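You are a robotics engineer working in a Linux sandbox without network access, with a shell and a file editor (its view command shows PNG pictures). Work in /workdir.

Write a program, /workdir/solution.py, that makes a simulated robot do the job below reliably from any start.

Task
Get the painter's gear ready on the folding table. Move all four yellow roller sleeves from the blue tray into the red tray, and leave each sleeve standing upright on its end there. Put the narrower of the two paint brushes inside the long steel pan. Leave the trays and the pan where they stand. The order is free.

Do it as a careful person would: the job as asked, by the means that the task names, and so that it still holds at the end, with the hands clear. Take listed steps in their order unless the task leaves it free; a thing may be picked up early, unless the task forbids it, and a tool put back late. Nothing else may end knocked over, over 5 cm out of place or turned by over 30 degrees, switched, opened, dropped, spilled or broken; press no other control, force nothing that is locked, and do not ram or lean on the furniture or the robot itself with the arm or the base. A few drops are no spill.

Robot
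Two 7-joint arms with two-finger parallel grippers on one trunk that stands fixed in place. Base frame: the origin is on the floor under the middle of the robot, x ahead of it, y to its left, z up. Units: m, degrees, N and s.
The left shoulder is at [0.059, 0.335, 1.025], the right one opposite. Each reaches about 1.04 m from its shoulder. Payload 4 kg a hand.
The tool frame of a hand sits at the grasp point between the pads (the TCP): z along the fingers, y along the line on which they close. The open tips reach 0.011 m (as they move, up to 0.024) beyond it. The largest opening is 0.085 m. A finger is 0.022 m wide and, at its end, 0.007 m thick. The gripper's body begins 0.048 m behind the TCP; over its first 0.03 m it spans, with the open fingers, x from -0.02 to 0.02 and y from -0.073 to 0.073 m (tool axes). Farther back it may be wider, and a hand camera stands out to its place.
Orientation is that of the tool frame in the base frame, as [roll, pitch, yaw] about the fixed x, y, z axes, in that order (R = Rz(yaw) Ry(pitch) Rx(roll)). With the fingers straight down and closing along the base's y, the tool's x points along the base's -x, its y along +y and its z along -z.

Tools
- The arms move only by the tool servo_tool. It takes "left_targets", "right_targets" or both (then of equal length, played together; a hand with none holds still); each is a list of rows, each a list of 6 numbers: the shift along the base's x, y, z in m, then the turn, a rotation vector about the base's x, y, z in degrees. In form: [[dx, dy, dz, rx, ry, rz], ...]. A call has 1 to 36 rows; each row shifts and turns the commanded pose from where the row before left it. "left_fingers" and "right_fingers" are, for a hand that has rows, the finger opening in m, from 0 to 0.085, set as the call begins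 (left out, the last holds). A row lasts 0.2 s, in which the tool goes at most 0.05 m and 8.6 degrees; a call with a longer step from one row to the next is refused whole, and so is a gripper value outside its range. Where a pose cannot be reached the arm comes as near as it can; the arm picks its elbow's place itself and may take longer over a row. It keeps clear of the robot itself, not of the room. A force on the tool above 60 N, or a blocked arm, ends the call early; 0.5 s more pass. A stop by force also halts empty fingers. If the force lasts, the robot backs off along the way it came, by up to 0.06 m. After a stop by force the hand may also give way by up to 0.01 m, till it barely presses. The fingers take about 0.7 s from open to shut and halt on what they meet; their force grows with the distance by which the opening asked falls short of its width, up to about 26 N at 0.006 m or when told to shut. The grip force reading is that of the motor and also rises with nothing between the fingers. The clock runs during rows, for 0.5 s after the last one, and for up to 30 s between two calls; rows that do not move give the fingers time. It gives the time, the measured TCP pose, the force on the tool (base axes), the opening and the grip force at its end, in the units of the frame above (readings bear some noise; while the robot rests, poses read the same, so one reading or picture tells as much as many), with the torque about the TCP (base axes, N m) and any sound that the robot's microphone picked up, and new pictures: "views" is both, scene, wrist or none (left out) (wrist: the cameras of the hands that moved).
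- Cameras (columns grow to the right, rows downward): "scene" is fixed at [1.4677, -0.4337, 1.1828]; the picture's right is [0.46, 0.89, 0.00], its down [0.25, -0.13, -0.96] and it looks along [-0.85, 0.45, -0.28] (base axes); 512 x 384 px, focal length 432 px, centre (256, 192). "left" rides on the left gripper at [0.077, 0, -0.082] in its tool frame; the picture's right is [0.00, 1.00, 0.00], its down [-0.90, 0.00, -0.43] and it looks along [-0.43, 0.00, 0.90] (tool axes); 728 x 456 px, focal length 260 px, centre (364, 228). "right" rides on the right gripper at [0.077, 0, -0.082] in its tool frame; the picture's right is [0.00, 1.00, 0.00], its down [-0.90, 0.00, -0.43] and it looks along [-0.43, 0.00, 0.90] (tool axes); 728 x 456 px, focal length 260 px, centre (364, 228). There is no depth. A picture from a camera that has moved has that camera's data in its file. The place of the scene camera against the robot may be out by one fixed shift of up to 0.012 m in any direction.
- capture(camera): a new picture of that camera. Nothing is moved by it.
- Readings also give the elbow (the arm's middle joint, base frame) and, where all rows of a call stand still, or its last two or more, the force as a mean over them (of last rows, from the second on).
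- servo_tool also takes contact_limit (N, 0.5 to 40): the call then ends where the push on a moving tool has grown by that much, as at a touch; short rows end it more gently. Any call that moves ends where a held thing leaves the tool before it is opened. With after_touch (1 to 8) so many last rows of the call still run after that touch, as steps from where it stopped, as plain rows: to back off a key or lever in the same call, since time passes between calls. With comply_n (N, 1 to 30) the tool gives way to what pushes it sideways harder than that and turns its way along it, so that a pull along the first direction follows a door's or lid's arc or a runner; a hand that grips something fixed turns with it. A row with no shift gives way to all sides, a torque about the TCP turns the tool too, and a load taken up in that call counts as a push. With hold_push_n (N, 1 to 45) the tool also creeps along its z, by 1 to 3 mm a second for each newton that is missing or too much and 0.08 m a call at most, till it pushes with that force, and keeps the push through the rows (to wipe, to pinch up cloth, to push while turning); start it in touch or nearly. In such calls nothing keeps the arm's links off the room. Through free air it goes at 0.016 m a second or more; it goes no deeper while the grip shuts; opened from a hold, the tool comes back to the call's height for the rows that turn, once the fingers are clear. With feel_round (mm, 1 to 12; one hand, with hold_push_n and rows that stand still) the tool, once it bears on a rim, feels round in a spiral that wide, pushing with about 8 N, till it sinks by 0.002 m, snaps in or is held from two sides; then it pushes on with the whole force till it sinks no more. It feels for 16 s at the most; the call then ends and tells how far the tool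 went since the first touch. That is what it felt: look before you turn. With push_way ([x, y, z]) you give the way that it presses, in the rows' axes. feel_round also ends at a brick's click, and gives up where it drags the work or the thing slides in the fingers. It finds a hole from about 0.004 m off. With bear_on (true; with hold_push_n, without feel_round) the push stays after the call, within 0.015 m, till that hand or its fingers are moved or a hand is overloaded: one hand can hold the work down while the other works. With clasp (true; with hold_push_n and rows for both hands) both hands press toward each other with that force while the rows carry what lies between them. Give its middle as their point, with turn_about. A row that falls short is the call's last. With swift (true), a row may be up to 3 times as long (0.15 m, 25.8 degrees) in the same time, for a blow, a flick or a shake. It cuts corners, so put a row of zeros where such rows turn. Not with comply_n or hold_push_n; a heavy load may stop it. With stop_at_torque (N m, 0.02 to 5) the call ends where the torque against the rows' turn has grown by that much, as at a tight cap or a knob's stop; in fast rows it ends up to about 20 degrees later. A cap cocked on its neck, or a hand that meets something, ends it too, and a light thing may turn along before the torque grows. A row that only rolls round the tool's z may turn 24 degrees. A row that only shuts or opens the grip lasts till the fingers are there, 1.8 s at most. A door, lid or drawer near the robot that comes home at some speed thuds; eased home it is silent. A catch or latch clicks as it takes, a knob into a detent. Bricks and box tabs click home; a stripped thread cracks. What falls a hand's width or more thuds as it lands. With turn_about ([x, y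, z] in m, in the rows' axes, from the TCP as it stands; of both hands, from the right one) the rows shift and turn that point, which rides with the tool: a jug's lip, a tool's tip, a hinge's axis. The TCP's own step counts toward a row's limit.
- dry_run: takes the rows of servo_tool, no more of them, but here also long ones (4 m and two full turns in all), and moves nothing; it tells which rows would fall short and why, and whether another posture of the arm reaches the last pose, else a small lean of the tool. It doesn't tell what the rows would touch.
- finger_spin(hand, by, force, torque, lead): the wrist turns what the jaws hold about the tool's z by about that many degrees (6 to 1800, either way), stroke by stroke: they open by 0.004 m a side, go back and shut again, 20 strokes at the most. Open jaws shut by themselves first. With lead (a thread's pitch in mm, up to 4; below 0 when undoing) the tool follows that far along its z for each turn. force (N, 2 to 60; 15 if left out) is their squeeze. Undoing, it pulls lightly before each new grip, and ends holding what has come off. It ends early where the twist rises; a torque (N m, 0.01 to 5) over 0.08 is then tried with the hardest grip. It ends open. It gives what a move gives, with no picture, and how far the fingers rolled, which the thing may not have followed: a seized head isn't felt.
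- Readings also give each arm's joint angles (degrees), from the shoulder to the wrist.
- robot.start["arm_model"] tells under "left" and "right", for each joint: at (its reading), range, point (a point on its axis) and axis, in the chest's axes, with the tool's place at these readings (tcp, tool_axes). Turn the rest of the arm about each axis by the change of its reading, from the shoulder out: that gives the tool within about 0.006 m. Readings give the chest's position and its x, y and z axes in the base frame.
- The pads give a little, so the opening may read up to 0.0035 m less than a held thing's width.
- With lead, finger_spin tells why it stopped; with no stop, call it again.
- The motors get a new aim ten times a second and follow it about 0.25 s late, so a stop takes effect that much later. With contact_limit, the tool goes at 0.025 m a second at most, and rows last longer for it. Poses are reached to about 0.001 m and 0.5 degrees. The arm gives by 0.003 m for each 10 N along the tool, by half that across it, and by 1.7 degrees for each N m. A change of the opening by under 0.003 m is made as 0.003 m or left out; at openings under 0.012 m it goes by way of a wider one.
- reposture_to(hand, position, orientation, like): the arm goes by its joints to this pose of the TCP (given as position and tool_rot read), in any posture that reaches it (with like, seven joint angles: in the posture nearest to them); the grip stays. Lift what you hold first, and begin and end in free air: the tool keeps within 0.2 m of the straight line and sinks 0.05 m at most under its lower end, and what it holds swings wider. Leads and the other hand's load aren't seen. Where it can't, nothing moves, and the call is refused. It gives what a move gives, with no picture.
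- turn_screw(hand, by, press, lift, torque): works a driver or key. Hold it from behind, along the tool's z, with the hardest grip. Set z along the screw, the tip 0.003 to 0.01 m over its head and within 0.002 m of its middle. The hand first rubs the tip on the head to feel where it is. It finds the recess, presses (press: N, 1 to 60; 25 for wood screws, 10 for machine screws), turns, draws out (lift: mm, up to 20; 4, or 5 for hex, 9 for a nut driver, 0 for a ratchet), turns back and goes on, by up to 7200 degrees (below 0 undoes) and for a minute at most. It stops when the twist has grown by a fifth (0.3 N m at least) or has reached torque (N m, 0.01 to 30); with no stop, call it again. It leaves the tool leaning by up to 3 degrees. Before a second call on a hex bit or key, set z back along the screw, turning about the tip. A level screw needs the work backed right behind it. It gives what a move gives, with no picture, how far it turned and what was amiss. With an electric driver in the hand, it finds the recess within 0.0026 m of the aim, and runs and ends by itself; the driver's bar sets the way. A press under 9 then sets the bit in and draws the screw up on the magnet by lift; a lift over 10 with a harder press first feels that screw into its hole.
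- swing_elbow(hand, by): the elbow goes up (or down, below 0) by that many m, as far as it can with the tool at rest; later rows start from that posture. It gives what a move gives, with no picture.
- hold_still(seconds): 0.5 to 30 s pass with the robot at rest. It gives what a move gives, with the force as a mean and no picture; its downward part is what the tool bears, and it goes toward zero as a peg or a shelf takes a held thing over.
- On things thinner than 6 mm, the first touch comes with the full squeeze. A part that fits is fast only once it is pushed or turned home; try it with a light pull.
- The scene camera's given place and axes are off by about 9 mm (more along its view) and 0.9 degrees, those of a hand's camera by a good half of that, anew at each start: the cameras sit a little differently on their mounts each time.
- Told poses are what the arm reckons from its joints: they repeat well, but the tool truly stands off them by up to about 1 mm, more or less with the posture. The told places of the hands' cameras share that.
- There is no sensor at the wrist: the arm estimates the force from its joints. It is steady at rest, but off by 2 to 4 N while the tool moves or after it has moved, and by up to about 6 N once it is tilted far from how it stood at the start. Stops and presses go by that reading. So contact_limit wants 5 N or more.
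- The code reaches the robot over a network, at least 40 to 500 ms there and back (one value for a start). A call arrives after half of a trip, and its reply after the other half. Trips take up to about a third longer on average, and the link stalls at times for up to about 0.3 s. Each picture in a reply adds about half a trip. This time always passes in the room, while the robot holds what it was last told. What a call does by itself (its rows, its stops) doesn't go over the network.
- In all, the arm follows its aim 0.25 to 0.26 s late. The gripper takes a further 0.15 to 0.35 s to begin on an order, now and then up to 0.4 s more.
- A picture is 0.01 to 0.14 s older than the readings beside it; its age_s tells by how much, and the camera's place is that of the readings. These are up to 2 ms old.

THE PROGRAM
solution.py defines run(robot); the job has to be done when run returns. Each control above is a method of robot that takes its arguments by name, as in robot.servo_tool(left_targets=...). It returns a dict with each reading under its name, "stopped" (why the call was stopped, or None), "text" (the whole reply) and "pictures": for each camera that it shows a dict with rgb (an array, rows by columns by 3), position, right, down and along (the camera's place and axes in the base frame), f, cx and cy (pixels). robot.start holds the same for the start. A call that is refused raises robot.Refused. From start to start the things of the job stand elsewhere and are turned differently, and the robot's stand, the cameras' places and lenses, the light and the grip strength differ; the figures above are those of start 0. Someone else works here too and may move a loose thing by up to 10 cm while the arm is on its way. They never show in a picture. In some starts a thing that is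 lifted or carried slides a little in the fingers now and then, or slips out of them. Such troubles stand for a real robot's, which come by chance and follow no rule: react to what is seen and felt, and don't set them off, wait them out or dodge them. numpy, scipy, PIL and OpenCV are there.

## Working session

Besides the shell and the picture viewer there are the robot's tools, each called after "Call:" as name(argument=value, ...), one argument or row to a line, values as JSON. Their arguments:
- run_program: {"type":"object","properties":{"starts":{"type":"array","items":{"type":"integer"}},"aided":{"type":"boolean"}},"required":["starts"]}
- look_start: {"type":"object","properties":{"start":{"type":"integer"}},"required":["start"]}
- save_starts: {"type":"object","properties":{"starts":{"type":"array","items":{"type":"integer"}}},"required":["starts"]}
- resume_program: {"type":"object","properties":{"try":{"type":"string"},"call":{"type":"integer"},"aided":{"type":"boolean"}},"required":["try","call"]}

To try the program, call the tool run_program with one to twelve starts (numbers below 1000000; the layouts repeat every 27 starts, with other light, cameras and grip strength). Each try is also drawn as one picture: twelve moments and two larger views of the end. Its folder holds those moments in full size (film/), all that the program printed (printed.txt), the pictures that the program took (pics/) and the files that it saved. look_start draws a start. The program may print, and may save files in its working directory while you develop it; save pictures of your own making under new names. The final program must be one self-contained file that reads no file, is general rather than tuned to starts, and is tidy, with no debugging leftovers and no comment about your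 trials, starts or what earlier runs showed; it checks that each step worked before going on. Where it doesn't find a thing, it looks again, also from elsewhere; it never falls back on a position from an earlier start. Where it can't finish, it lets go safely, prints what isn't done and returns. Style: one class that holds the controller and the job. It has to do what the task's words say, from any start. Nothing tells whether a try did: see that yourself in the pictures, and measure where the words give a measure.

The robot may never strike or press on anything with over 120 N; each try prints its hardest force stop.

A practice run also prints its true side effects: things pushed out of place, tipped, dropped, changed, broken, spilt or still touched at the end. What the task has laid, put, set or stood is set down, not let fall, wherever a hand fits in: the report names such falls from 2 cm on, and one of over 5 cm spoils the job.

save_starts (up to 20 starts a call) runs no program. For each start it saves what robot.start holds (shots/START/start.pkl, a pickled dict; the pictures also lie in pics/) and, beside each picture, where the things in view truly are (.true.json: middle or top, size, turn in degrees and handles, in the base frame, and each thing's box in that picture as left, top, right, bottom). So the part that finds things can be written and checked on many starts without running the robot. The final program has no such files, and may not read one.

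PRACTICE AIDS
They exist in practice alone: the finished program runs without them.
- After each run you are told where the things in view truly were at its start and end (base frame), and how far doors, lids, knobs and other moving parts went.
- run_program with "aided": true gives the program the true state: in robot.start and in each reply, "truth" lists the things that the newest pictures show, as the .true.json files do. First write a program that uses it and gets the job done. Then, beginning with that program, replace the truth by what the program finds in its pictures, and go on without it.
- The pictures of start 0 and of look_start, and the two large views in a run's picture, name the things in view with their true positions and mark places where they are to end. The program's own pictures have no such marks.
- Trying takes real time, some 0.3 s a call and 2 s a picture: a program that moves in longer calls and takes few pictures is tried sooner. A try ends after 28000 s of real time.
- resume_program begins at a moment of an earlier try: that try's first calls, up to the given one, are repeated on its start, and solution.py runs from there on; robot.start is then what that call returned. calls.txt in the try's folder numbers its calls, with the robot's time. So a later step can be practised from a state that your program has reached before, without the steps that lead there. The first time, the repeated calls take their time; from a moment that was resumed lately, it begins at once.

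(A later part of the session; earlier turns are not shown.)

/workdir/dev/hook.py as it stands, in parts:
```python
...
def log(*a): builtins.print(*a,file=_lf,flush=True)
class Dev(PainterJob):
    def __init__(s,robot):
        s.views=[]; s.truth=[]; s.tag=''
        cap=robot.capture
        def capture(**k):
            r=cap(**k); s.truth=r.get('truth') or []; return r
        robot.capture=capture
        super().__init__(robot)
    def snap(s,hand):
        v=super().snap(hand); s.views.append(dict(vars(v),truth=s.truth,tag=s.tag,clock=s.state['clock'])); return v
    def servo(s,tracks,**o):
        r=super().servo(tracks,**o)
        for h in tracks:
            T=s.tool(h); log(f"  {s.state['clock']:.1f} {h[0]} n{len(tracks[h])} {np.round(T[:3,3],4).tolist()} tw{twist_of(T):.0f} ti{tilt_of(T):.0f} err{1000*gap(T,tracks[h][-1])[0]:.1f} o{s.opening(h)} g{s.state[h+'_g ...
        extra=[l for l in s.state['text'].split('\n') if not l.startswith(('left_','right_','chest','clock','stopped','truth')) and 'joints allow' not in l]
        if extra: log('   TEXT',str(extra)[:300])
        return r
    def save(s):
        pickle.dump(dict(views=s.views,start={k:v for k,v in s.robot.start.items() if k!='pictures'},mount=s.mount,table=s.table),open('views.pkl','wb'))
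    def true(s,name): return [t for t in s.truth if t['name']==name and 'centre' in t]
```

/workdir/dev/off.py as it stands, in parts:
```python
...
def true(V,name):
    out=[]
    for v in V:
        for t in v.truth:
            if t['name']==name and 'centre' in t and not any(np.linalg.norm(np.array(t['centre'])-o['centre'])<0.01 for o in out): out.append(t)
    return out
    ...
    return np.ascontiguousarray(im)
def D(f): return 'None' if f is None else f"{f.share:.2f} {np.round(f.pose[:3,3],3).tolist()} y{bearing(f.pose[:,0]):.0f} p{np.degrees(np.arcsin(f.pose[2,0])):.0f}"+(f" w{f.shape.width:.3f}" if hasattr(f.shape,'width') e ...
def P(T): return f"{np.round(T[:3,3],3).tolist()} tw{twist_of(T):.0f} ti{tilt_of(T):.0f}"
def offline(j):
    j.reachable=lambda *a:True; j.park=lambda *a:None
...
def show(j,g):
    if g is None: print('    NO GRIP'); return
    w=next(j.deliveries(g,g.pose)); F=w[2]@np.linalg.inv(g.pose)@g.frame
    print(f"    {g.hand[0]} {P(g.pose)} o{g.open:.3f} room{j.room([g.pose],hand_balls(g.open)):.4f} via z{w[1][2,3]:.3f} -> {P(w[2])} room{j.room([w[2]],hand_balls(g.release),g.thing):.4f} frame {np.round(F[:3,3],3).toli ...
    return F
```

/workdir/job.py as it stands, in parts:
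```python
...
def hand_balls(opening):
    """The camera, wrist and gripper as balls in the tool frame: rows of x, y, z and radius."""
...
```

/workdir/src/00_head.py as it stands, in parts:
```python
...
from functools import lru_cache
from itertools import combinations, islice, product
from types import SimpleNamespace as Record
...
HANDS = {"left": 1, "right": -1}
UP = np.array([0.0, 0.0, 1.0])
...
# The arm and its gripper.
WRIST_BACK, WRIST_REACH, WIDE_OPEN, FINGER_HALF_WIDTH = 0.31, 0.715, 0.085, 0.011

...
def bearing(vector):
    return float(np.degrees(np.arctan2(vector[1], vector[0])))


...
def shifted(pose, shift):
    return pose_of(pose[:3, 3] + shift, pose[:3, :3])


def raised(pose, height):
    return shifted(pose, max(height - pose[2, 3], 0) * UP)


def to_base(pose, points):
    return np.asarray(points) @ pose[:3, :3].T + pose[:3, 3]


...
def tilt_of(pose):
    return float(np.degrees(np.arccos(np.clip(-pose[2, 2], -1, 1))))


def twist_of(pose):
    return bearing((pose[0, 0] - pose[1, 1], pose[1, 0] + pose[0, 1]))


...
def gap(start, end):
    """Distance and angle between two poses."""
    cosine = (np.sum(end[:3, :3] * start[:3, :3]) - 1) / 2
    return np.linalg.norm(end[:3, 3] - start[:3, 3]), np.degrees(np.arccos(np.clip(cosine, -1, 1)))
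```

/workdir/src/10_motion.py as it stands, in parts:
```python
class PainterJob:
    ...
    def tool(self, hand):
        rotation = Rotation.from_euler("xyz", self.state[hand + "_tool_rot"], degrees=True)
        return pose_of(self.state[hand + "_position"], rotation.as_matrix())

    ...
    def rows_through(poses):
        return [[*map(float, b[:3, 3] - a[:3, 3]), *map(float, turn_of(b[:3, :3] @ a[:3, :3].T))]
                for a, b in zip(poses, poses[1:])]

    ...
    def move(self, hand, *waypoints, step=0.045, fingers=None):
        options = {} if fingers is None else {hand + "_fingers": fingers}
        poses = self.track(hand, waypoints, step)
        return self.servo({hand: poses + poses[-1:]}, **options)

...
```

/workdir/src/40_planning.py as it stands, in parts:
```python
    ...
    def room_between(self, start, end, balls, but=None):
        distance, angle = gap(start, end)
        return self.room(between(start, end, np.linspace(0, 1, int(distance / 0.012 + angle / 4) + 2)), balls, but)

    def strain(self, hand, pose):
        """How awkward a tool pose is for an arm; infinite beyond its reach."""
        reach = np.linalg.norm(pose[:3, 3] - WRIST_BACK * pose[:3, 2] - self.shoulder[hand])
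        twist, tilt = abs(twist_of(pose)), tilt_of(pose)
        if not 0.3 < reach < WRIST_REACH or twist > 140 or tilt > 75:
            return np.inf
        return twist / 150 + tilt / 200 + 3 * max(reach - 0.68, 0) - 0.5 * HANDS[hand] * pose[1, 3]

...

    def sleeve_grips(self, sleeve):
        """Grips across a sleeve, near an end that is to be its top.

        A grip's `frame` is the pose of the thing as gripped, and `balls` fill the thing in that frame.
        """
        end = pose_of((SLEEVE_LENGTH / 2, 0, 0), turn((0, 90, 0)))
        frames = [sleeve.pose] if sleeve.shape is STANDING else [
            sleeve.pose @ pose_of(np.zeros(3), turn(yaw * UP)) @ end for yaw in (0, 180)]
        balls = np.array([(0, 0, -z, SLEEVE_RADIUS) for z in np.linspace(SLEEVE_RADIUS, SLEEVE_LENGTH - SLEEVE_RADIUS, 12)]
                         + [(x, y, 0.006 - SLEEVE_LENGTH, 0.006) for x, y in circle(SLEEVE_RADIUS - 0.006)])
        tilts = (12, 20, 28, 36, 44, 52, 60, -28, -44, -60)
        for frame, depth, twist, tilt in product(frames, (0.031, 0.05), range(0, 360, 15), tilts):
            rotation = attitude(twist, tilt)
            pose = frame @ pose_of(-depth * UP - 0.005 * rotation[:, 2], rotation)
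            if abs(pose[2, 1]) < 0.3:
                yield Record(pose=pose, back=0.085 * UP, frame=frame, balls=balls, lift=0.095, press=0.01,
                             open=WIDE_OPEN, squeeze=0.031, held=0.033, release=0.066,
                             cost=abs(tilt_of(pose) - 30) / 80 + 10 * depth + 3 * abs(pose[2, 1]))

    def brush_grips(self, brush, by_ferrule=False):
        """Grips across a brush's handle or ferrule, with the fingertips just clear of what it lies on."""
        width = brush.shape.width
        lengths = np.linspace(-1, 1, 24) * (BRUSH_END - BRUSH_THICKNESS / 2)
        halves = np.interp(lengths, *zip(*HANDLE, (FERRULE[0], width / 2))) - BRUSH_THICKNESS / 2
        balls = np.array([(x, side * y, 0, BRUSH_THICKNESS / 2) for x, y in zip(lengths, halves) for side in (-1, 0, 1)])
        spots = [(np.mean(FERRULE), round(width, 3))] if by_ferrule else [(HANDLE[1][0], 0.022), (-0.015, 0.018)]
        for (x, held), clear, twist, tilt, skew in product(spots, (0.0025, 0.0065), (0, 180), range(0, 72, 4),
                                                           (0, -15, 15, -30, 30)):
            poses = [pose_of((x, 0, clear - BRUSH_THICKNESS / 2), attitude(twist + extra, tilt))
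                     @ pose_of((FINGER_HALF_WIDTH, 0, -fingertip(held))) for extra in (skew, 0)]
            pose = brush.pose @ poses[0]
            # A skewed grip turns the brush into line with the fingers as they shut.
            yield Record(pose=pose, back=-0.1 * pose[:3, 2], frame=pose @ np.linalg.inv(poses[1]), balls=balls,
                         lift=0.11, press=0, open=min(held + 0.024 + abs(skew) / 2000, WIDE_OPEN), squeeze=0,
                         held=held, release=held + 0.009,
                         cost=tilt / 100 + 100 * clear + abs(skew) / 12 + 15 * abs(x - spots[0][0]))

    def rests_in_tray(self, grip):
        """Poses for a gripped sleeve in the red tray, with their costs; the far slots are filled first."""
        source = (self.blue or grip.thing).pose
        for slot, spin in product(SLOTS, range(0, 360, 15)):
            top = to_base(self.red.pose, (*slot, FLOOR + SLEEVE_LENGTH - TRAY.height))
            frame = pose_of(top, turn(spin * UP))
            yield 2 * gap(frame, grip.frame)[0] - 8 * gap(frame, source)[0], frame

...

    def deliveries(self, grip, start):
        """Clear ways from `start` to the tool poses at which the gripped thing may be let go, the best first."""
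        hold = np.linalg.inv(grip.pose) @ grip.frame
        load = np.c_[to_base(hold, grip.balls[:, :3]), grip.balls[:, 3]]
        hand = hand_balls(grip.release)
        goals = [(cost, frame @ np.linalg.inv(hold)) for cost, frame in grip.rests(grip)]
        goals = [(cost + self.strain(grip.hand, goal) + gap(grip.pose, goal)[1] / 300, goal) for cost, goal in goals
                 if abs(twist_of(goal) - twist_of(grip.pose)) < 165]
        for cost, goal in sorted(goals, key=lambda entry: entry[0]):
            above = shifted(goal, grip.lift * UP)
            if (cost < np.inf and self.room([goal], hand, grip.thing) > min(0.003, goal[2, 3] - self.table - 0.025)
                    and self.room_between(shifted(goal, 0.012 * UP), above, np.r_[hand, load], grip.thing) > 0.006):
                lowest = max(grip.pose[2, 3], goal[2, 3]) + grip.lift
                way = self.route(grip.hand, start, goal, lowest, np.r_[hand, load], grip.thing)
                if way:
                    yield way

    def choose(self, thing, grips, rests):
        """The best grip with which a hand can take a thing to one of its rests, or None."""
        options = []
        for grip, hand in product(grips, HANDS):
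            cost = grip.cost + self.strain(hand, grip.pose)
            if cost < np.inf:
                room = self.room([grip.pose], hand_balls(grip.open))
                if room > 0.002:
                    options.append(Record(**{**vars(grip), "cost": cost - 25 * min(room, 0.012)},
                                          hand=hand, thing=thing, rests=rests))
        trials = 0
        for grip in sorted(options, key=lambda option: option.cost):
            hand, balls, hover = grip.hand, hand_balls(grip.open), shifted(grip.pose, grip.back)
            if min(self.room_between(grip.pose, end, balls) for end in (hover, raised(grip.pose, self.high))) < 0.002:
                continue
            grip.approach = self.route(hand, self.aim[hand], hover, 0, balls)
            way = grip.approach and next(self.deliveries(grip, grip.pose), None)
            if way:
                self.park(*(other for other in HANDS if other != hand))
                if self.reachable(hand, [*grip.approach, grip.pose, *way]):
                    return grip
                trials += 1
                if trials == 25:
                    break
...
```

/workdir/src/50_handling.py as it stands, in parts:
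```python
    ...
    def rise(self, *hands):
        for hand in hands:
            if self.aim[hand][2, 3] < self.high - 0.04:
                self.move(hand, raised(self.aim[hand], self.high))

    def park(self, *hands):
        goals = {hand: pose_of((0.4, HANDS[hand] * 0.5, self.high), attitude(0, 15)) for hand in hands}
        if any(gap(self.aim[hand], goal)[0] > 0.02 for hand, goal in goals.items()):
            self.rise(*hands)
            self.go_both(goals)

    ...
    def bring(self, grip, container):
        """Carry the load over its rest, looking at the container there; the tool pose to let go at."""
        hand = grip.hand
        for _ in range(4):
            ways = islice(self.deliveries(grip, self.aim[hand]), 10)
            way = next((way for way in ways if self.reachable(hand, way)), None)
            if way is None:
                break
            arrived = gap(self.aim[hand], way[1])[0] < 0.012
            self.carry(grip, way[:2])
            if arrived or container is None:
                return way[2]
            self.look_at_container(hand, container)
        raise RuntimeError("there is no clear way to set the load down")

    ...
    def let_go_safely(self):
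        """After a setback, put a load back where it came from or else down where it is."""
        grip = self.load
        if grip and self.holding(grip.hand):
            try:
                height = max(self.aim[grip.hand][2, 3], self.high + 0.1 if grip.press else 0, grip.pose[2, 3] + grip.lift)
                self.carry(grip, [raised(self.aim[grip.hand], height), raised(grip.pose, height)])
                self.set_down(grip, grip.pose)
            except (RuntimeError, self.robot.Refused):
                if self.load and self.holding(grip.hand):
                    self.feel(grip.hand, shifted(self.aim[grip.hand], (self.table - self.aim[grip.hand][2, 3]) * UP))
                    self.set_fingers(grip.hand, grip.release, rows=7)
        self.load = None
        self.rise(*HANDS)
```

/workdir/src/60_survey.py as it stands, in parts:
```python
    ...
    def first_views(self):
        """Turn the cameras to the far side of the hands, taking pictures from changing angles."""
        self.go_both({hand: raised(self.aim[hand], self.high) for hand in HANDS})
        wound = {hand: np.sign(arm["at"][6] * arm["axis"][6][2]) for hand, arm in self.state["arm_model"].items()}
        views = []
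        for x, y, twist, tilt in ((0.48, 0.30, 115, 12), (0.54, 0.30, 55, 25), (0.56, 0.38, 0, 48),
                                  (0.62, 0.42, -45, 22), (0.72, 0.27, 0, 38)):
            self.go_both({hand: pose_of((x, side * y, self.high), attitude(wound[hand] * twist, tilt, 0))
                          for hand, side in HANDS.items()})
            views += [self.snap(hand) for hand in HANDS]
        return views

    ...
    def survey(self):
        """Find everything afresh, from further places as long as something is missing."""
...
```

```bash
cd /workdir; python3 - <<'E'
s=open('src/40_planning.py').read()
a=s.index("    def strain("); b=s.index("    def sleeve_grips")
s=s[:a]+'''    def wrist(self, hand, pose):
        """Where the wrist is from its shoulder at a tool pose."""
        return pose[:3, 3] - WRIST_BACK * pose[:3, 2] - self.shoulder[hand]

    def strain(self, hand, pose):
        """How awkward a tool pose is for an arm; infinite beyond its reach."""
        reach, twist, tilt = np.linalg.norm(self.wrist(hand, pose)), abs(twist_of(pose)), tilt_of(pose)
        if not 0.3 < reach < WRIST_REACH or twist > 140 or tilt > 68:
            return np.inf
        return twist / 150 + tilt / 200 + 2 * max(reach - 0.68, 0) - 0.5 * HANDS[hand] * pose[1, 3]

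    def raised(self, hand, pose, height):
        """A tool pose lifted to a height, and drawn in as far as the arm's reach asks."""
        pose = shifted(pose, max(height - pose[2, 3], 0) * UP)
        wrist = self.wrist(hand, pose)
        spare = np.sqrt(max((WRIST_REACH - 0.005) ** 2 - wrist[2] ** 2, 0)) / np.linalg.norm(wrist[:2])
        return shifted(pose, min(spare - 1, 0) * wrist * (1, 1, 0))

    def route(self, hand, start, goal, lowest, balls, but=None):
        """Waypoints up, across and down that keep these balls clear, as low as may be; or None."""
        for height in (lowest, self.high - 0.03, self.high + 0.1):
            up, over = (self.raised(hand, pose, max(height, lowest)) for pose in (start, goal))
            if self.room_between(up, over, balls, but) > 0.015:
                return [up, over, goal]
        return None

'''+s[b:]
s=s.replace("range(0, 72, 4)","range(0, 68, 2)")
s=s.replace("yield 2 * gap(frame, grip.frame)[0] - 8 * gap(frame, source)[0], frame","yield 8 * gap(frame, grip.frame)[0] - 14 * gap(frame, source)[0], frame")
a=s.index("    def deliveries(")
s=s[:a]+'''    def deliveries(self, grip, start):
        """Clear ways from `start` to where the gripped thing may be let go, with their costs, the best first."""
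        hold = np.linalg.inv(grip.pose) @ grip.frame
        hand = hand_balls(grip.release)
        laden = np.r_[hand, np.c_[to_base(hold, grip.balls[:, :3]), grip.balls[:, 3]]]
        goals = [(cost, frame @ np.linalg.inv(hold)) for cost, frame in grip.rests(grip)]
        goals = [(cost + self.strain(grip.hand, goal) + gap(grip.pose, goal)[1] / 300, goal) for cost, goal in goals
                 if abs(twist_of(goal) - twist_of(grip.pose)) < 165]
        for cost, goal in sorted(goals, key=lambda entry: entry[0]):
            descent = shifted(goal, grip.lift * UP), shifted(goal, 0.012 * UP)
            if (cost < np.inf and self.room([goal], hand, grip.thing) > 0.003
                    and self.room_between(*descent, laden, grip.thing) > 0.006):
                lowest = max(grip.pose[2, 3], goal[2, 3]) + grip.lift
                way = self.route(grip.hand, start, goal, lowest, laden, grip.thing)
                if way:
                    yield cost, way

    def options(self, hand, thing, grips, rests):
        """The grips with which a hand can take a thing to a rest: (cost, grip, way), the easiest first."""
        fitting = []
        for grip in grips:
            cost = grip.cost + self.strain(hand, grip.pose)
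            room = self.room([grip.pose], hand_balls(grip.open)) if cost < np.inf else 0
            if room > 0.002:
                fitting.append((cost - 25 * min(room, 0.012), Record(**vars(grip), hand=hand, thing=thing, rests=rests)))
        for cost, grip in sorted(fitting, key=lambda entry: entry[0])[:150]:
            ends = shifted(grip.pose, grip.back), shifted(grip.pose, 0.2 * UP)
            if min(self.room_between(grip.pose, end, hand_balls(grip.open)) for end in ends) > 0.002:
                for more, way in islice(self.deliveries(grip, grip.pose), 1):
                    yield cost + more, grip, way

    def choose(self, thing, grips, rests):
        """The best grip that one of the arms can really follow through, with its approach; or None."""
        grips = list(grips)
        options = merge(*(self.options(hand, thing, grips, rests) for hand in HANDS), key=lambda entry: entry[0])
        for _, grip, way in islice(options, 25):
            hand = grip.hand
            self.park(*(other for other in HANDS if other != hand))
            grip.approach = self.route(hand, self.aim[hand], shifted(grip.pose, grip.back), 0, hand_balls(grip.open))
            if grip.approach and self.reachable(hand, [*grip.approach, grip.pose, *way]):
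                return grip
        return None

'''
open('src/40_planning.py','w').write(s)

s=open('src/00_head.py').read()
a=s.index("def raised("); b=s.index("def to_base(")
s=s[:a]+s[b:]
s=s.replace("0.31, 0.715,","0.31, 0.722,").replace("from itertools import","from heapq import merge\nfrom itertools import")
open('src/00_head.py','w').write(s)

s=open('src/50_handling.py').read()
s=s.replace("self.move(hand, raised(self.aim[hand], self.high))","self.move(hand, self.raised(hand, self.aim[hand], self.high))")
s=s.replace("way = next((way for way in ways if","way = next((way for _, way in ways if")
s=s.replace("[raised(self.aim[grip.hand], height), raised(grip.pose, height)]","[self.raised(grip.hand, pose, height) for pose in (self.aim[grip.hand], grip.pose)]")
open('src/50_handling.py','w').write(s)
s=open('src/60_survey.py').read()
s=s.replace("{hand: raised(self.aim[hand], self.high) for","{hand: self.raised(hand, self.aim[hand], self.high) for")
open('src/60_survey.py','w').write(s)
s=open('dev/off.py').read()
s=s.replace("w=next(j.deliveries(g,g.pose));","w=next(j.deliveries(g,g.pose))[1];")
open('dev/off.py','w').write(s)
s=open('dev/hook.py').read()
s=s.replace("    def save(s):",'''    def survey(s):
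        s.tag='survey'; t=time.process_time(); super().survey(); s.tag='work'
        log('SURVEY %.1fs'%(time.process_time()-t),s.state['clock'],'red',D(s.red),'blue',D(s.blue),'pan',D(s.pan),'\\n   brush',D(s.brush),'wide',D(s.wide_brush),'\\n   sleeves',' | '.join(D(x) for x in s.sleeves))
    def fit(s,views,shape,pose,give=None):
        f=super().fit(views,shape,pose,give)
        if len(views)==1:
            log('   FIT',len(s.views)-1,shape.layer,D(f),'n',f.visible,'shift',np.round((f.pose-pose)[:3,3]*1000,1).tolist())
            n={'yellow':'roller sleeve','wood':'sash brush'}.get(shape.layer) or 'sash brush'*(shape.layer=='steel') or 'roller sleeve'
            T=s.true(n)
            if T: t=min(T,key=lambda t:np.linalg.norm(np.array(t['centre'])-s.tool(views[0].hand)[:3,3]+[0,0,0.09*(n[0]=='r')])); log('      true',t['centre'],t['yaw'],t['tilt'])
        return f
    def choose(s,thing,grips,rests):
        t=time.process_time(); g=super().choose(thing,grips,rests); log('CHOOSE %.1fs'%(time.process_time()-t),D(thing),rests.__name__,g and (g.hand,P(g.pose),g.open)); return g
    def reachable(s,hand,w):
        r=super().reachable(hand,w)
        if not r: log('   UNREACHABLE',hand,[P(x) for x in w],s.robot.dry_run(**{hand+'_targets':s.rows_through([s.aim[hand],*w])})['text'][:400])
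        return r
    def let_go_safely(s): log('SETBACK',s.state['clock']); super().let_go_safely()
    def save(s):''')
s=s.replace("class Dev(",'''def D(f): return 'None' if f is None else f"{f.share:.2f} {np.round(f.pose[:3,3],3).tolist()} y{bearing(f.pose[:,0]):.0f} p{np.degrees(np.arcsin(f.pose[2,0])):.0f}"+(f" w{f.shape.width:.3f}" if hasattr(f.shape,'width') else '')
def P(T): return f"{np.round(T[:3,3],3).tolist()} tw{twist_of(T):.0f} ti{tilt_of(T):.0f}"
class Dev(''')
s=s.replace("s.tag=''","s.tag='first'")
open('dev/hook.py','w').write(s)
E
cat > dev/plain.py <<'E'
def run(robot):
    j=Dev(robot)
    try: j.run()
    finally: j.save(); log('END',j.state['clock'],j.table,{h:m.round(2).tolist() for h,m in j.mount.items()})
E
./build.sh dev/hook.py dev/plain.py; python3 dev/t7.py | grep -v "held view"
```

```text
12
    r [0.734, -0.161, 0.947] tw0 ti28 o0.085 room0.0142 via z1.042 -> [0.734, -0.444, 0.947] tw0 ti28 room0.1292 frame [0.737, -0.444, 0.974] p0
    r [0.644, -0.162, 0.947] tw0 ti28 o0.085 room0.0142 via z1.042 -> [0.644, -0.444, 0.947] tw0 ti28 room0.0552 frame [0.647, -0.444, 0.974] p0
    r [0.733, -0.042, 0.947] tw0 ti28 o0.085 room0.0142 via z1.042 -> [0.735, -0.316, 0.947] tw0 ti28 room0.0364 frame [0.737, -0.316, 0.974] p0
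    r [0.643, -0.041, 0.947] tw0 ti28 o0.085 room0.0142 via z1.042 -> [0.645, -0.316, 0.947] tw0 ti28 room0.0364 frame [0.647, -0.316, 0.974] p0
    l [0.975, 0.098, 0.766] tw-30 ti52 o0.046 room0.0055 via z0.927 -> [0.681, 0.205, 0.817] tw-90 ti67 room0.0045 frame [0.68, 0.228, 0.791] p-15
   0.3s
  brush 0.78 [0.666, 0.218, 0.747] y84 p0 w0.051 True
18
    r [0.685, -0.01, 0.947] tw0 ti28 o0.085 room0.0142 via z1.042 -> [0.685, -0.294, 0.947] tw0 ti28 room0.1292 frame [0.687, -0.294, 0.974] p0
    r [0.595, -0.01, 0.947] tw0 ti28 o0.085 room0.0142 via z1.042 -> [0.595, -0.294, 0.947] tw0 ti28 room0.0553 frame [0.597, -0.294, 0.974] p0
    r [0.685, 0.11, 0.947] tw0 ti28 o0.085 room0.0142 via z1.042 -> [0.685, -0.166, 0.947] tw0 ti28 room0.0364 frame [0.687, -0.166, 0.974] p0
    r [0.595, 0.11, 0.947] tw0 ti28 o0.085 room0.0142 via z1.042 -> [0.595, -0.166, 0.947] tw0 ti28 room0.0364 frame [0.597, -0.166, 0.974] p0
    l [0.932, 0.247, 0.769] tw-30 ti36 o0.046 room0.0059 via z0.916 -> [0.632, 0.348, 0.806] tw-89 ti48 room0.0045 frame [0.632, 0.378, 0.777] p-12
   0.3s
  fallen 0.68 [0.7, -0.258, 0.794] y89 p-14
    r [0.699, -0.343, 0.819] tw89 ti32 o0.085 room0.0064 via z1.220 -> [0.688, -0.297, 0.947] tw-75 ti44 room0.0178 frame [0.687, -0.294, 0.974] p0
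   0.2s
  brush 0.86 [0.751, 0.358, 0.747] y90 p0 w0.051 False
    l [0.751, 0.328, 0.767] tw90 ti0 o0.046 room0.0033 via z0.898 -> [0.632, 0.351, 0.788] tw91 ti6 room0.0031 frame [0.632, 0.378, 0.765] p-6
9
    r [0.594, -0.209, 0.946] tw0 ti28 o0.085 room0.0142 via z1.041 -> [0.593, -0.493, 0.946] tw0 ti28 room0.1292 frame [0.595, -0.493, 0.973] p0
    r [0.684, -0.209, 0.946] tw0 ti28 o0.085 room0.0142 via z1.041 -> [0.683, -0.493, 0.946] tw0 ti28 room0.0203 frame [0.685, -0.493, 0.973] p0
    r [0.594, -0.089, 0.946] tw0 ti28 o0.085 room0.0142 via z1.041 -> [0.593, -0.365, 0.946] tw0 ti28 room0.0364 frame [0.596, -0.365, 0.973] p0
    r [0.684, -0.089, 0.946] tw0 ti28 o0.085 room0.0142 via z1.041 -> [0.683, -0.365, 0.946] tw0 ti28 room0.0203 frame [0.686, -0.365, 0.973] p0
    l [0.929, 0.05, 0.767] tw-30 ti42 o0.046 room0.0058 via z0.921 -> [0.632, 0.155, 0.811] tw-90 ti57 room0.0052 frame [0.632, 0.182, 0.783] p-15
   0.4s
  brush 0.78 [0.894, 0.069, 0.746] y150 p0 w0.051 False
    l [0.923, 0.052, 0.767] tw-30 ti40 o0.046 room0.0059 via z0.921 -> [0.632, 0.155, 0.811] tw-90 ti55 room0.0060 frame [0.632, 0.182, 0.783] p-15
24
  fallen 0.98 [0.687, -0.302, 0.801] y90 p16
    r [0.686, -0.219, 0.828] tw-90 ti30 o0.085 room0.0142 via z1.220 -> [0.686, -0.389, 0.945] tw75 ti44 room0.0180 frame [0.685, -0.393, 0.973] p0
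   0.3s
  brush 0.78 [0.663, 0.327, 0.826] y104 p-1 w0.049 False
    l [0.675, 0.277, 0.846] tw-76 ti1 o0.046 room0.0109 via z0.956 -> [0.631, 0.231, 0.789] tw-90 ti6 room0.0043 frame [0.63, 0.281, 0.764] p-6
19
  brush 0.70 [0.642, 0.242, 0.789] y96 p-22 w0.053 False
    l [0.647, 0.201, 0.827] tw-84 ti22 o0.046 room0.0021 via z0.937 -> [0.629, 0.226, 0.791] tw-89 ti6 room0.0043 frame [0.628, 0.276, 0.767] p-6
17
  brush 0.84 [0.817, 0.283, 0.747] y87 p0 w0.051 False
    l [0.814, 0.246, 0.768] tw-78 ti34 o0.053 room0.0071 via z0.915 -> [0.63, 0.249, 0.805] tw-89 ti46 room0.0052 frame [0.63, 0.28, 0.777] p-12
5
  brush 0.85 [0.739, 0.395, 0.749] y103 p0 w0.048 False
    l [0.75, 0.344, 0.768] tw-77 ti0 o0.046 room0.0050 via z0.901 -> [0.628, 0.329, 0.791] tw-90 ti6 room0.0043 frame [0.628, 0.378, 0.766] p-6
```

```bash
cd /workdir; ls; ls src dev runs | head -100; cat build.sh
```

```text
build.sh
dev
job.py
m.png
m_scene.png
pics
runs
shots
solution.py
src
start0
summ.py
dev:
an.py
an2.py
base.py
cal.py
col.py
collect.py
e1.py
e2.py
hook.py
lay.py
meas.py
mont.py
off.py
plain.py
quiet.py
show.py
t1.py
t2.py
t3.py
t4.py
t5.py
t6.py
t7.py

runs:
003_start0
004_start0
004_start12
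004_start2
005_start1
005_start10
005_start11
005_start13
005_start14
005_start3
005_start4
005_start5
005_start6
005_start7
005_start8
005_start9
006_start15
006_start16
006_start17
006_start18
006_start19
006_start20
006_start21
006_start22
006_start23
006_start24
006_start25
006_start26
007_start12
007_start14
007_start17
007_start18
007_start19
007_start24
007_start5
007_start9

src:
00_head.py
05_shapes.py
07_gripper.py
10_motion.py
20_camera.py
30_seeing.py
40_planning.py
50_handling.py
60_survey.py
99_run.py
#!/bin/bash
cd /workdir; cat src/*.py > job.py; cat job.py "$@" > solution.py
```

```bash
cd /workdir; cat src/00_head.py src/05_shapes.py src/07_gripper.py src/10_motion.py src/20_camera.py
```

```text
"""Stand the four roller sleeves in the red tray and lay the narrow brush in the steel pan.

The hand cameras are calibrated from a first survey. Known shapes are then fitted to their
pictures, and every pick and place is chosen for reach and clearance, looked at again from
close by, and checked afterwards. Lengths are in m and angles in degrees, in the base frame.
"""
from functools import lru_cache
from heapq import merge
from itertools import combinations, islice, product
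from types import SimpleNamespace as Record

import cv2
import numpy as np
from scipy.optimize import least_squares
from scipy.spatial.transform import Rotation

HANDS = {"left": 1, "right": -1}
UP = np.array([0.0, 0.0, 1.0])

# Sizes of the things; a pair is half a length and half a width.
SLEEVE_RADIUS, SLEEVE_BORE, SLEEVE_LENGTH, SLEEVE_COUNT = 0.0283, 0.018, 0.23, 4
TRAY = Record(rim=(0.125, 0.095), foot=(0.125, 0.095), height=0.06, wall=0.005)
PAN = Record(rim=(0.15, 0.055), foot=(0.135, 0.04), height=0.08, wall=0.002)
FLOOR = 0.004
SLOTS = ((-0.064, -0.045), (-0.064, 0.045), (0.064, -0.045), (0.064, 0.045))
# A brush's x runs from its middle toward the bristles; the handle is given as (x, half width).
BRUSH_END, BRUSH_THICKNESS, FERRULE = 0.12, 0.015, (0.026, 0.06)
HANDLE = ((-0.119, 0.0075), (-0.041, 0.0123), (0.006, 0.0075))

# The arm and its gripper.
WRIST_BACK, WRIST_REACH, WIDE_OPEN, FINGER_HALF_WIDTH = 0.31, 0.722, 0.085, 0.011

# Rows of pictures over the table (x, tilt, first shift along y), and how often the job may start over.
SURVEY_ROWS = ((0.74, 33, 0.14), (0.57, 25, -0.14), (0.42, 18, 0.2), (0.66, 45, -0.07))
ROUNDS = 10

# The cell of a plan, and how far a fit may shift (m) and turn (degrees) a thing about its own axes.
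CELL = 0.003
LEVEL, FREE = np.array([0.02, 0.02, 0, 0, 0, 10]), np.array([0.02, 0.02, 0.02, 0, 15, 10])


def unit(vector):
    return vector / np.linalg.norm(vector, axis=-1, keepdims=True)


def turn(rotation_vector):
    return Rotation.from_rotvec(rotation_vector, degrees=True).as_matrix()


def turn_of(rotation):
    return Rotation.from_matrix(rotation).as_rotvec(degrees=True)


def bearing(vector):
    return float(np.degrees(np.arctan2(vector[1], vector[0])))


def pose_of(position, rotation=np.eye(3)):
    pose = np.eye(4)
    pose[:3, :3], pose[:3, 3] = rotation, position
    return pose


def shifted(pose, shift):
    return pose_of(pose[:3, 3] + shift, pose[:3, :3])


def to_base(pose, points):
    return np.asarray(points) @ pose[:3, :3].T + pose[:3, 3]


def to_local(pose, points):
    return (np.asarray(points) - pose[:3, 3]) @ pose[:3, :3]


def attitude(twist, tilt, toward=None):
    """Fingers down and camera toward `twist`, then tilted toward a bearing (by default the same)."""
    side = np.radians(twist if toward is None else toward)
    swing = turn(tilt * np.array([np.sin(side), -np.cos(side), 0.0]))
    return swing @ turn(twist * UP) @ np.diag([1.0, -1.0, -1.0])


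def tilt_of(pose):
    return float(np.degrees(np.arccos(np.clip(-pose[2, 2], -1, 1))))


def twist_of(pose):
    return bearing((pose[0, 0] - pose[1, 1], pose[1, 0] + pose[0, 1]))


def between(start, end, shares):
    """Poses at these shares of the straight way from one pose to another."""
    shares = np.asarray(shares, float)[:, None]
    poses = np.tile(np.eye(4), (len(shares), 1, 1))
    poses[:, :3, :3] = turn(shares * turn_of(end[:3, :3] @ start[:3, :3].T)) @ start[:3, :3]
    poses[:, :3, 3] = start[:3, 3] + shares * (end[:3, 3] - start[:3, 3])
    return poses


def gap(start, end):
    """Distance and angle between two poses."""
    cosine = (np.sum(end[:3, :3] * start[:3, :3]) - 1) / 2
    return np.linalg.norm(end[:3, 3] - start[:3, 3]), np.degrees(np.arccos(np.clip(cosine, -1, 1)))


def box(half_length, half_width, middle=0.0):
    return np.array([(-1, -1), (1, -1), (1, 1), (-1, 1)]) * (half_length, half_width) + (middle, 0)


def circle(radius):
    angles = np.radians(np.arange(0, 360, 30))
    return radius * np.c_[np.cos(angles), np.sin(angles)]


def mirrored(side):
    return np.r_[side, np.array(side)[::-1] * (1, -1)]


def solid(*slices):
    return np.vstack([np.c_[outline, np.full(len(outline), z)] for outline, z in slices])


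def box_distance(points, half_sizes):
    beyond = abs(points) - half_sizes
    return np.linalg.norm(np.maximum(beyond, 0), axis=-1) + np.minimum(beyond.max(-1), 0)


def sleeve_distance(along, across):
    return box_distance(np.c_[along, np.linalg.norm(across, axis=1)], (SLEEVE_LENGTH / 2, SLEEVE_RADIUS))


# A shape has a pattern that marks it in a plan of one colour layer, convex parts whose outline is
# fitted to the pictures, and a function that gives the distance of points from it.

def container_shape(layer, size):
    """The origin is the middle of the rim, with x along the length."""
    def distance(points):
        depth = -points[:, 2]
        section = size.rim + np.clip(depth / size.height, 0, 1)[:, None] * np.subtract(size.foot, size.rim)
        beyond = box_distance(points[:, :2], section)
        wall = box_distance(np.c_[beyond + size.wall / 2, depth - size.height], (size.wall / 2, size.height))
        return np.minimum(wall, np.maximum(beyond, size.height - FLOOR - depth))

    thin_rim = ((0.012, -1), (0.003, 1), (-0.003, -1), (-0.012, 0))
    bands, least = (thin_rim, 0.15) if layer == "steel" else (((0.015, -1), (0, 1), (-0.012, 0)), 0.3)
    return Record(layer=layer, outline=layer, least=least, yaws=range(0, 180, 3), give=LEVEL, size=size,
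                  pattern=[(box(*np.add(size.rim, grown)), value) for grown, value in bands],
                  parts=[solid((box(*size.rim), 0), (box(*size.foot), -size.height))], distance=distance)


def brush_shape(width):
    def distance(points):
        half_widths = np.interp(points[:, 0], *zip(*HANDLE, (FERRULE[0], width / 2)))
        return box_distance(points, np.c_[np.broadcast_arrays(BRUSH_END, half_widths, BRUSH_THICKNESS / 2)])

    bristles = box((BRUSH_END - FERRULE[1]) / 2, width / 2, (BRUSH_END + FERRULE[1]) / 2)
    wood = [mirrored(HANDLE), mirrored([HANDLE[-1], (FERRULE[0], width / 2)]), bristles]
    margin = mirrored([(-BRUSH_END - 0.012, 0.025), (0, 0.025), (BRUSH_END + 0.012, width / 2 + 0.025)])
    return Record(layer="wood", outline="wood", least=0.45, yaws=range(0, 360, 4), give=FREE, width=width,
                  pattern=[(margin, -1), *((part, 1) for part in wood)], distance=distance,
                  parts=[solid((part, -BRUSH_THICKNESS / 3), (part, BRUSH_THICKNESS / 2)) for part in wood])


# A standing sleeve has its origin at its top, a fallen one in its middle, with x along it.
STANDING = Record(layer="yellow", outline="dark", least=0.4, yaws=[0], give=LEVEL * (1, 1, 0, 0, 0, 0),
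                  pattern=[(circle(SLEEVE_RADIUS), 1), (circle(SLEEVE_BORE), -1)],
                  parts=[solid((circle(SLEEVE_BORE), 0))],
                  distance=lambda points: sleeve_distance(points[:, 2] + SLEEVE_LENGTH / 2, points[:, :2]))
FALLEN = Record(layer="yellow", outline="yellow", least=0.35, yaws=range(0, 180, 5), give=FREE,
                pattern=[(box(SLEEVE_LENGTH / 2 + 0.015, SLEEVE_RADIUS + 0.015), -1),
                         (box(SLEEVE_LENGTH / 2, SLEEVE_RADIUS), 1)],
                parts=[solid(*((circle(SLEEVE_RADIUS), end * SLEEVE_LENGTH / 2) for end in (-1, 1)))[:, ::-1]],
                distance=lambda points: sleeve_distance(points[:, 0], points[:, 1:]))


def links(opening):
    """One side of the gripper as bars in the tool frame: (y, z) to (y, z), half width, half depth."""
    swing = np.arcsin((opening / 2 - 0.0055) / 0.0575)
    drive = np.radians(32.5) - swing
    joint = np.array([opening / 2 + 0.0077, 0.0575 * np.cos(swing) - 0.0775])
    heel, root = joint + [0.018, -0.0065], np.array([0.0306, -0.0835])
    knuckle = root + 0.0318 * np.array([np.cos(drive), np.sin(drive)])
    pad = np.array([opening / 2 + 0.0036, joint[1]])
    return [(pad + [0, 0.008], pad + [0, 0.0412], FINGER_HALF_WIDTH, 0.0036),
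            (joint + [0.001, 0.018], joint, 0.0135, 0.006),
            (joint + [0.002, 0.012], heel, 0.0135, 0.006),
            (joint, np.array([0.0132, -0.0775]), 0.0195, 0.006),
            (heel, knuckle, 0.011, 0.0055),
            (knuckle, root, 0.011, 0.006),
            (np.array([0.0, -0.075]), np.array([0.03, -0.075]), 0.03, 0.012)]


def fingertip(opening):
    _, pad_end, _, depth = links(opening)[0]
    return pad_end[1] + depth


@lru_cache(maxsize=None)
def hand_balls(opening):
    """The camera, wrist and gripper as balls in the tool frame: rows of x, y, z and radius."""
    balls = [(0.08, 0, -0.095, 0.03), (0.05, 0, -0.12, 0.025)]
    balls += [(0, 0, -back, 0.038 if back < 0.14 else 0.047) for back in np.arange(0.105, WRIST_BACK, 0.025)]
    for start, end, width, depth in links(opening):
        middles = np.linspace(start, end, int(np.linalg.norm(end - start) / depth) + 2)
        balls += [(x * (width - depth), side * y, z, depth) for (y, z), x, side in product(middles, (-1, 0, 1), (1, -1))]
    return np.array(balls)


class PainterJob:
    """The controller of both arms, what their cameras have found, and the job itself."""

    def __init__(self, robot):
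        self.robot = robot
        self.state = dict(robot.start)
        self.aim = {hand: self.tool(hand) for hand in HANDS}
        chest = np.array(self.state["chest position"])
        arms = self.state["arm_model"]
        self.shoulder = {hand: chest + arms[hand]["point"][1] for hand in HANDS}
        self.mount = {hand: np.zeros(6) for hand in HANDS}
        self.gains = {hand: np.ones(3) for hand in HANDS}
        self.table = None
        self.high = 1.12
        self.red = self.blue = self.pan = self.brush = self.wide_brush = None
        self.brush_widths = None
        self.sleeves = []
        self.stood_at = []
        self.load = None

    # ---------------------------------------------------------------- moving the arms

    def tool(self, hand):
        rotation = Rotation.from_euler("xyz", self.state[hand + "_tool_rot"], degrees=True)
        return pose_of(self.state[hand + "_position"], rotation.as_matrix())

    def opening(self, hand):
        return self.state[hand + "_opening"]

    @staticmethod
    def rows_through(poses):
        return [[*map(float, b[:3, 3] - a[:3, 3]), *map(float, turn_of(b[:3, :3] @ a[:3, :3].T))]
                for a, b in zip(poses, poses[1:])]

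    def servo(self, tracks, **options):
        """Play one pose a row for each hand in `tracks`; returns why it stopped, or None."""
        for first in range(0, len(next(iter(tracks.values()))), 36):
            parts = {hand: list(track[first:first + 36]) for hand, track in tracks.items()}
            targets = {hand + "_targets": self.rows_through([self.aim[hand], *part])
                       for hand, part in parts.items()}
            reply = self.robot.servo_tool(**targets, **options)
            self.state.update(reply)
            stopped = reply["stopped"]
            for hand, part in parts.items():
                off, angle = gap(self.tool(hand), part[-1])
                if not stopped and (off > 0.008 or angle > 3):
                    stopped = "fell short"
                self.aim[hand] = self.tool(hand) if stopped else part[-1]
            if stopped:
                return stopped
        return None

    def track(self, hand, waypoints, step=0.045, at_least=1):
        """One pose a row through the waypoints, easing into and out of each leg."""
        poses, start = [], self.aim[hand]
        for end in waypoints:
            distance, angle = gap(start, end)
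            count = max(int(np.ceil(1.5 * max(distance / step, angle / min(8.2, 250 * step)))), at_least)
            share = np.arange(1, count + 1) / count
            poses.extend(between(start, end, share * share * (3 - 2 * share)))
            start = end
        return poses

    def move(self, hand, *waypoints, step=0.045, fingers=None):
        options = {} if fingers is None else {hand + "_fingers": fingers}
        poses = self.track(hand, waypoints, step)
        return self.servo({hand: poses + poses[-1:]}, **options)

    def move_both(self, goals, **options):
        count = max(len(self.track(hand, [goal])) for hand, goal in goals.items())
        return self.servo({hand: self.track(hand, [goal], at_least=count) + [goal]
                           for hand, goal in goals.items()}, **options)

    def feel(self, hand, goal, force=6.0):
        """Go slowly toward the goal; returns why the hand stopped before it, or None."""
        count = int(gap(self.aim[hand], goal)[0] / 0.004) + 1
        track = between(self.aim[hand], goal, np.arange(1, count + 1) / count)
        return self.servo({hand: track}, contact_limit=force)

    def set_fingers(self, hand, opening, rows=5):
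        self.servo({hand: [self.aim[hand]] * rows}, **{hand + "_fingers": float(opening)})

    def reachable(self, hand, waypoints):
        """Whether the arm's own controller can follow these waypoints from where it is."""
        rows = self.rows_through([self.aim[hand], *waypoints])
        try:
            return "fall short" not in self.robot.dry_run(**{hand + "_targets": rows})["text"]
        except self.robot.Refused:
            return False

    # ---------------------------------------------------------------- cameras

    def snap(self, hand):
        """A new picture of a hand's camera, as a view."""
        picture = self.robot.capture(camera=hand)["pictures"][hand]
        axes = np.array([picture["right"], picture["down"], picture["along"]]).T
        view = Record(hand=hand, rgb=np.asarray(picture["rgb"], np.uint8), f=picture["f"],
                      centre=np.array([picture["cx"], picture["cy"]]) - 0.5,
                      told=pose_of(picture["position"], axes), tool=self.tool(hand),
                      opening=self.opening(hand), layers=None)
        view.pose = view.told @ self.mount_error(self.mount[hand])
        return view

    @staticmethod
    def mount_error(values):
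        return pose_of(values[3:] / 1000, turn(values[:3]))

    @staticmethod
    def project(view, points):
        local = to_local(view.pose, points)
        return local[..., :2] / np.maximum(local[..., 2:], 1e-3) * view.f + view.centre

    @staticmethod
    def rays(view, pixels):
        flat = (np.asarray(pixels, float) - view.centre) / view.f
        return unit(np.concatenate([flat, np.ones_like(flat[..., :1])], -1))

    def match_features(self, views):
        """Rays to the same features in pairs of views: (first view, second view, ray, ray)."""
        detector, found = cv2.SIFT_create(1200, contrastThreshold=0.015), []
        for view in views:
            grey = cv2.GaussianBlur(cv2.cvtColor(view.rgb, cv2.COLOR_RGB2GRAY), (0, 0), 0.6)
            keys, marks = detector.detectAndCompute(grey, self.unhidden(view, margin=0.012))
            found.append((self.rays(view, [np.array(key.pt) - 0.25 for key in keys]), marks)
                         if len(keys) > 2 else None)
        matches = []
        for i, j in combinations(range(len(views)), 2):
            if found[i] and found[j]:
                matches += [(i, j, found[i][0][best.queryIdx], found[j][0][best.trainIdx])
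                            for best, second in cv2.BFMatcher().knnMatch(found[i][1], found[j][1], k=2)
                            if best.distance < 0.72 * second.distance]
        return [np.array(column) for column in zip(*matches)]

    def calibrate(self, views):
        """Find how both cameras really sit on their hands, and the table's height."""
        matches = self.match_features(views)
        if not matches:
            return False

        def meet(values):
            errors = {hand: self.mount_error(part) for hand, part in zip(HANDS, values.reshape(2, 6))}
            poses = np.array([view.told @ errors[view.hand] for view in views])
            first, second = poses[matches[0]], poses[matches[1]]
            a = np.einsum("nij,nj->ni", first[:, :3, :3], matches[2])
            b = np.einsum("nij,nj->ni", second[:, :3, :3], matches[3])
            base, normal = second[:, :3, 3] - first[:, :3, 3], np.cross(a, b)
            spread = np.linalg.norm(normal, axis=1) + 1e-9
            ranges = np.array([np.sum(np.cross(base, ray) * normal, 1) for ray in (b, a)]) / spread ** 2
            miss = np.sum(base * normal, 1) / spread / (np.hypot(*ranges) + 1e-9) * views[0].f
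            return miss, first[:, :3, 3] + a * ranges[0][:, None], ranges.min(0), spread

        miss, _, ranges, spread = meet(np.zeros(12))
        sound = (abs(miss) < 15) & (ranges > 0.15) & (ranges < 2) & (spread > 0.05)
        matches = [column[sound] for column in matches]
        values, usual = np.zeros(12), np.tile([0.5, 0.5, 0.5, 4, 4, 8], 2)
        for tolerance in (2.0, 0.4):
            values = least_squares(lambda v: np.r_[meet(v)[0], 0.3 * v / usual], values,
                                   loss="cauchy", f_scale=tolerance, x_scale=usual).x
        miss, points, _, spread = meet(values)
        good = abs(miss) < 0.7
        heights = points[good & (spread > 0.15) & (points[:, 0] > 0.3) & (points[:, 2] > 0.4), 2]
        hands = np.array([view.hand for view in views])[matches[0][good]]
        if len(heights) < 100 or min(np.sum(hands == hand) for hand in HANDS) < 100:
            return False
        table = heights[np.argmax([np.sum(abs(heights - z) < 0.003) for z in heights])]
        self.table = float(np.median(heights[abs(heights - table) < 0.004]))
        self.mount = dict(zip(HANDS, values.reshape(2, 6)))
        for view in views:
            view.pose = view.told @ self.mount_error(self.mount[view.hand])
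        return True

    def unhidden(self, view, margin=0.002):
        """The pixels of a view that its own gripper doesn't cover."""
        mask = np.full(view.rgb.shape[:2], 255, np.uint8)
        for (start, end, width, depth), side in product(links(view.opening), (1, -1)):
            corners = [(x * (width + margin), side * (y + dy * (depth + margin)), z + dz * (depth + margin))
                       for y, z in (start, end) for x, dy, dz in product((-1, 1), repeat=3)]
            pixels = np.clip(self.project(view, to_base(view.tool, corners)), -4000, 4000)
            cv2.fillConvexPoly(mask, cv2.convexHull(np.int32(pixels)), 0)
        return mask
```

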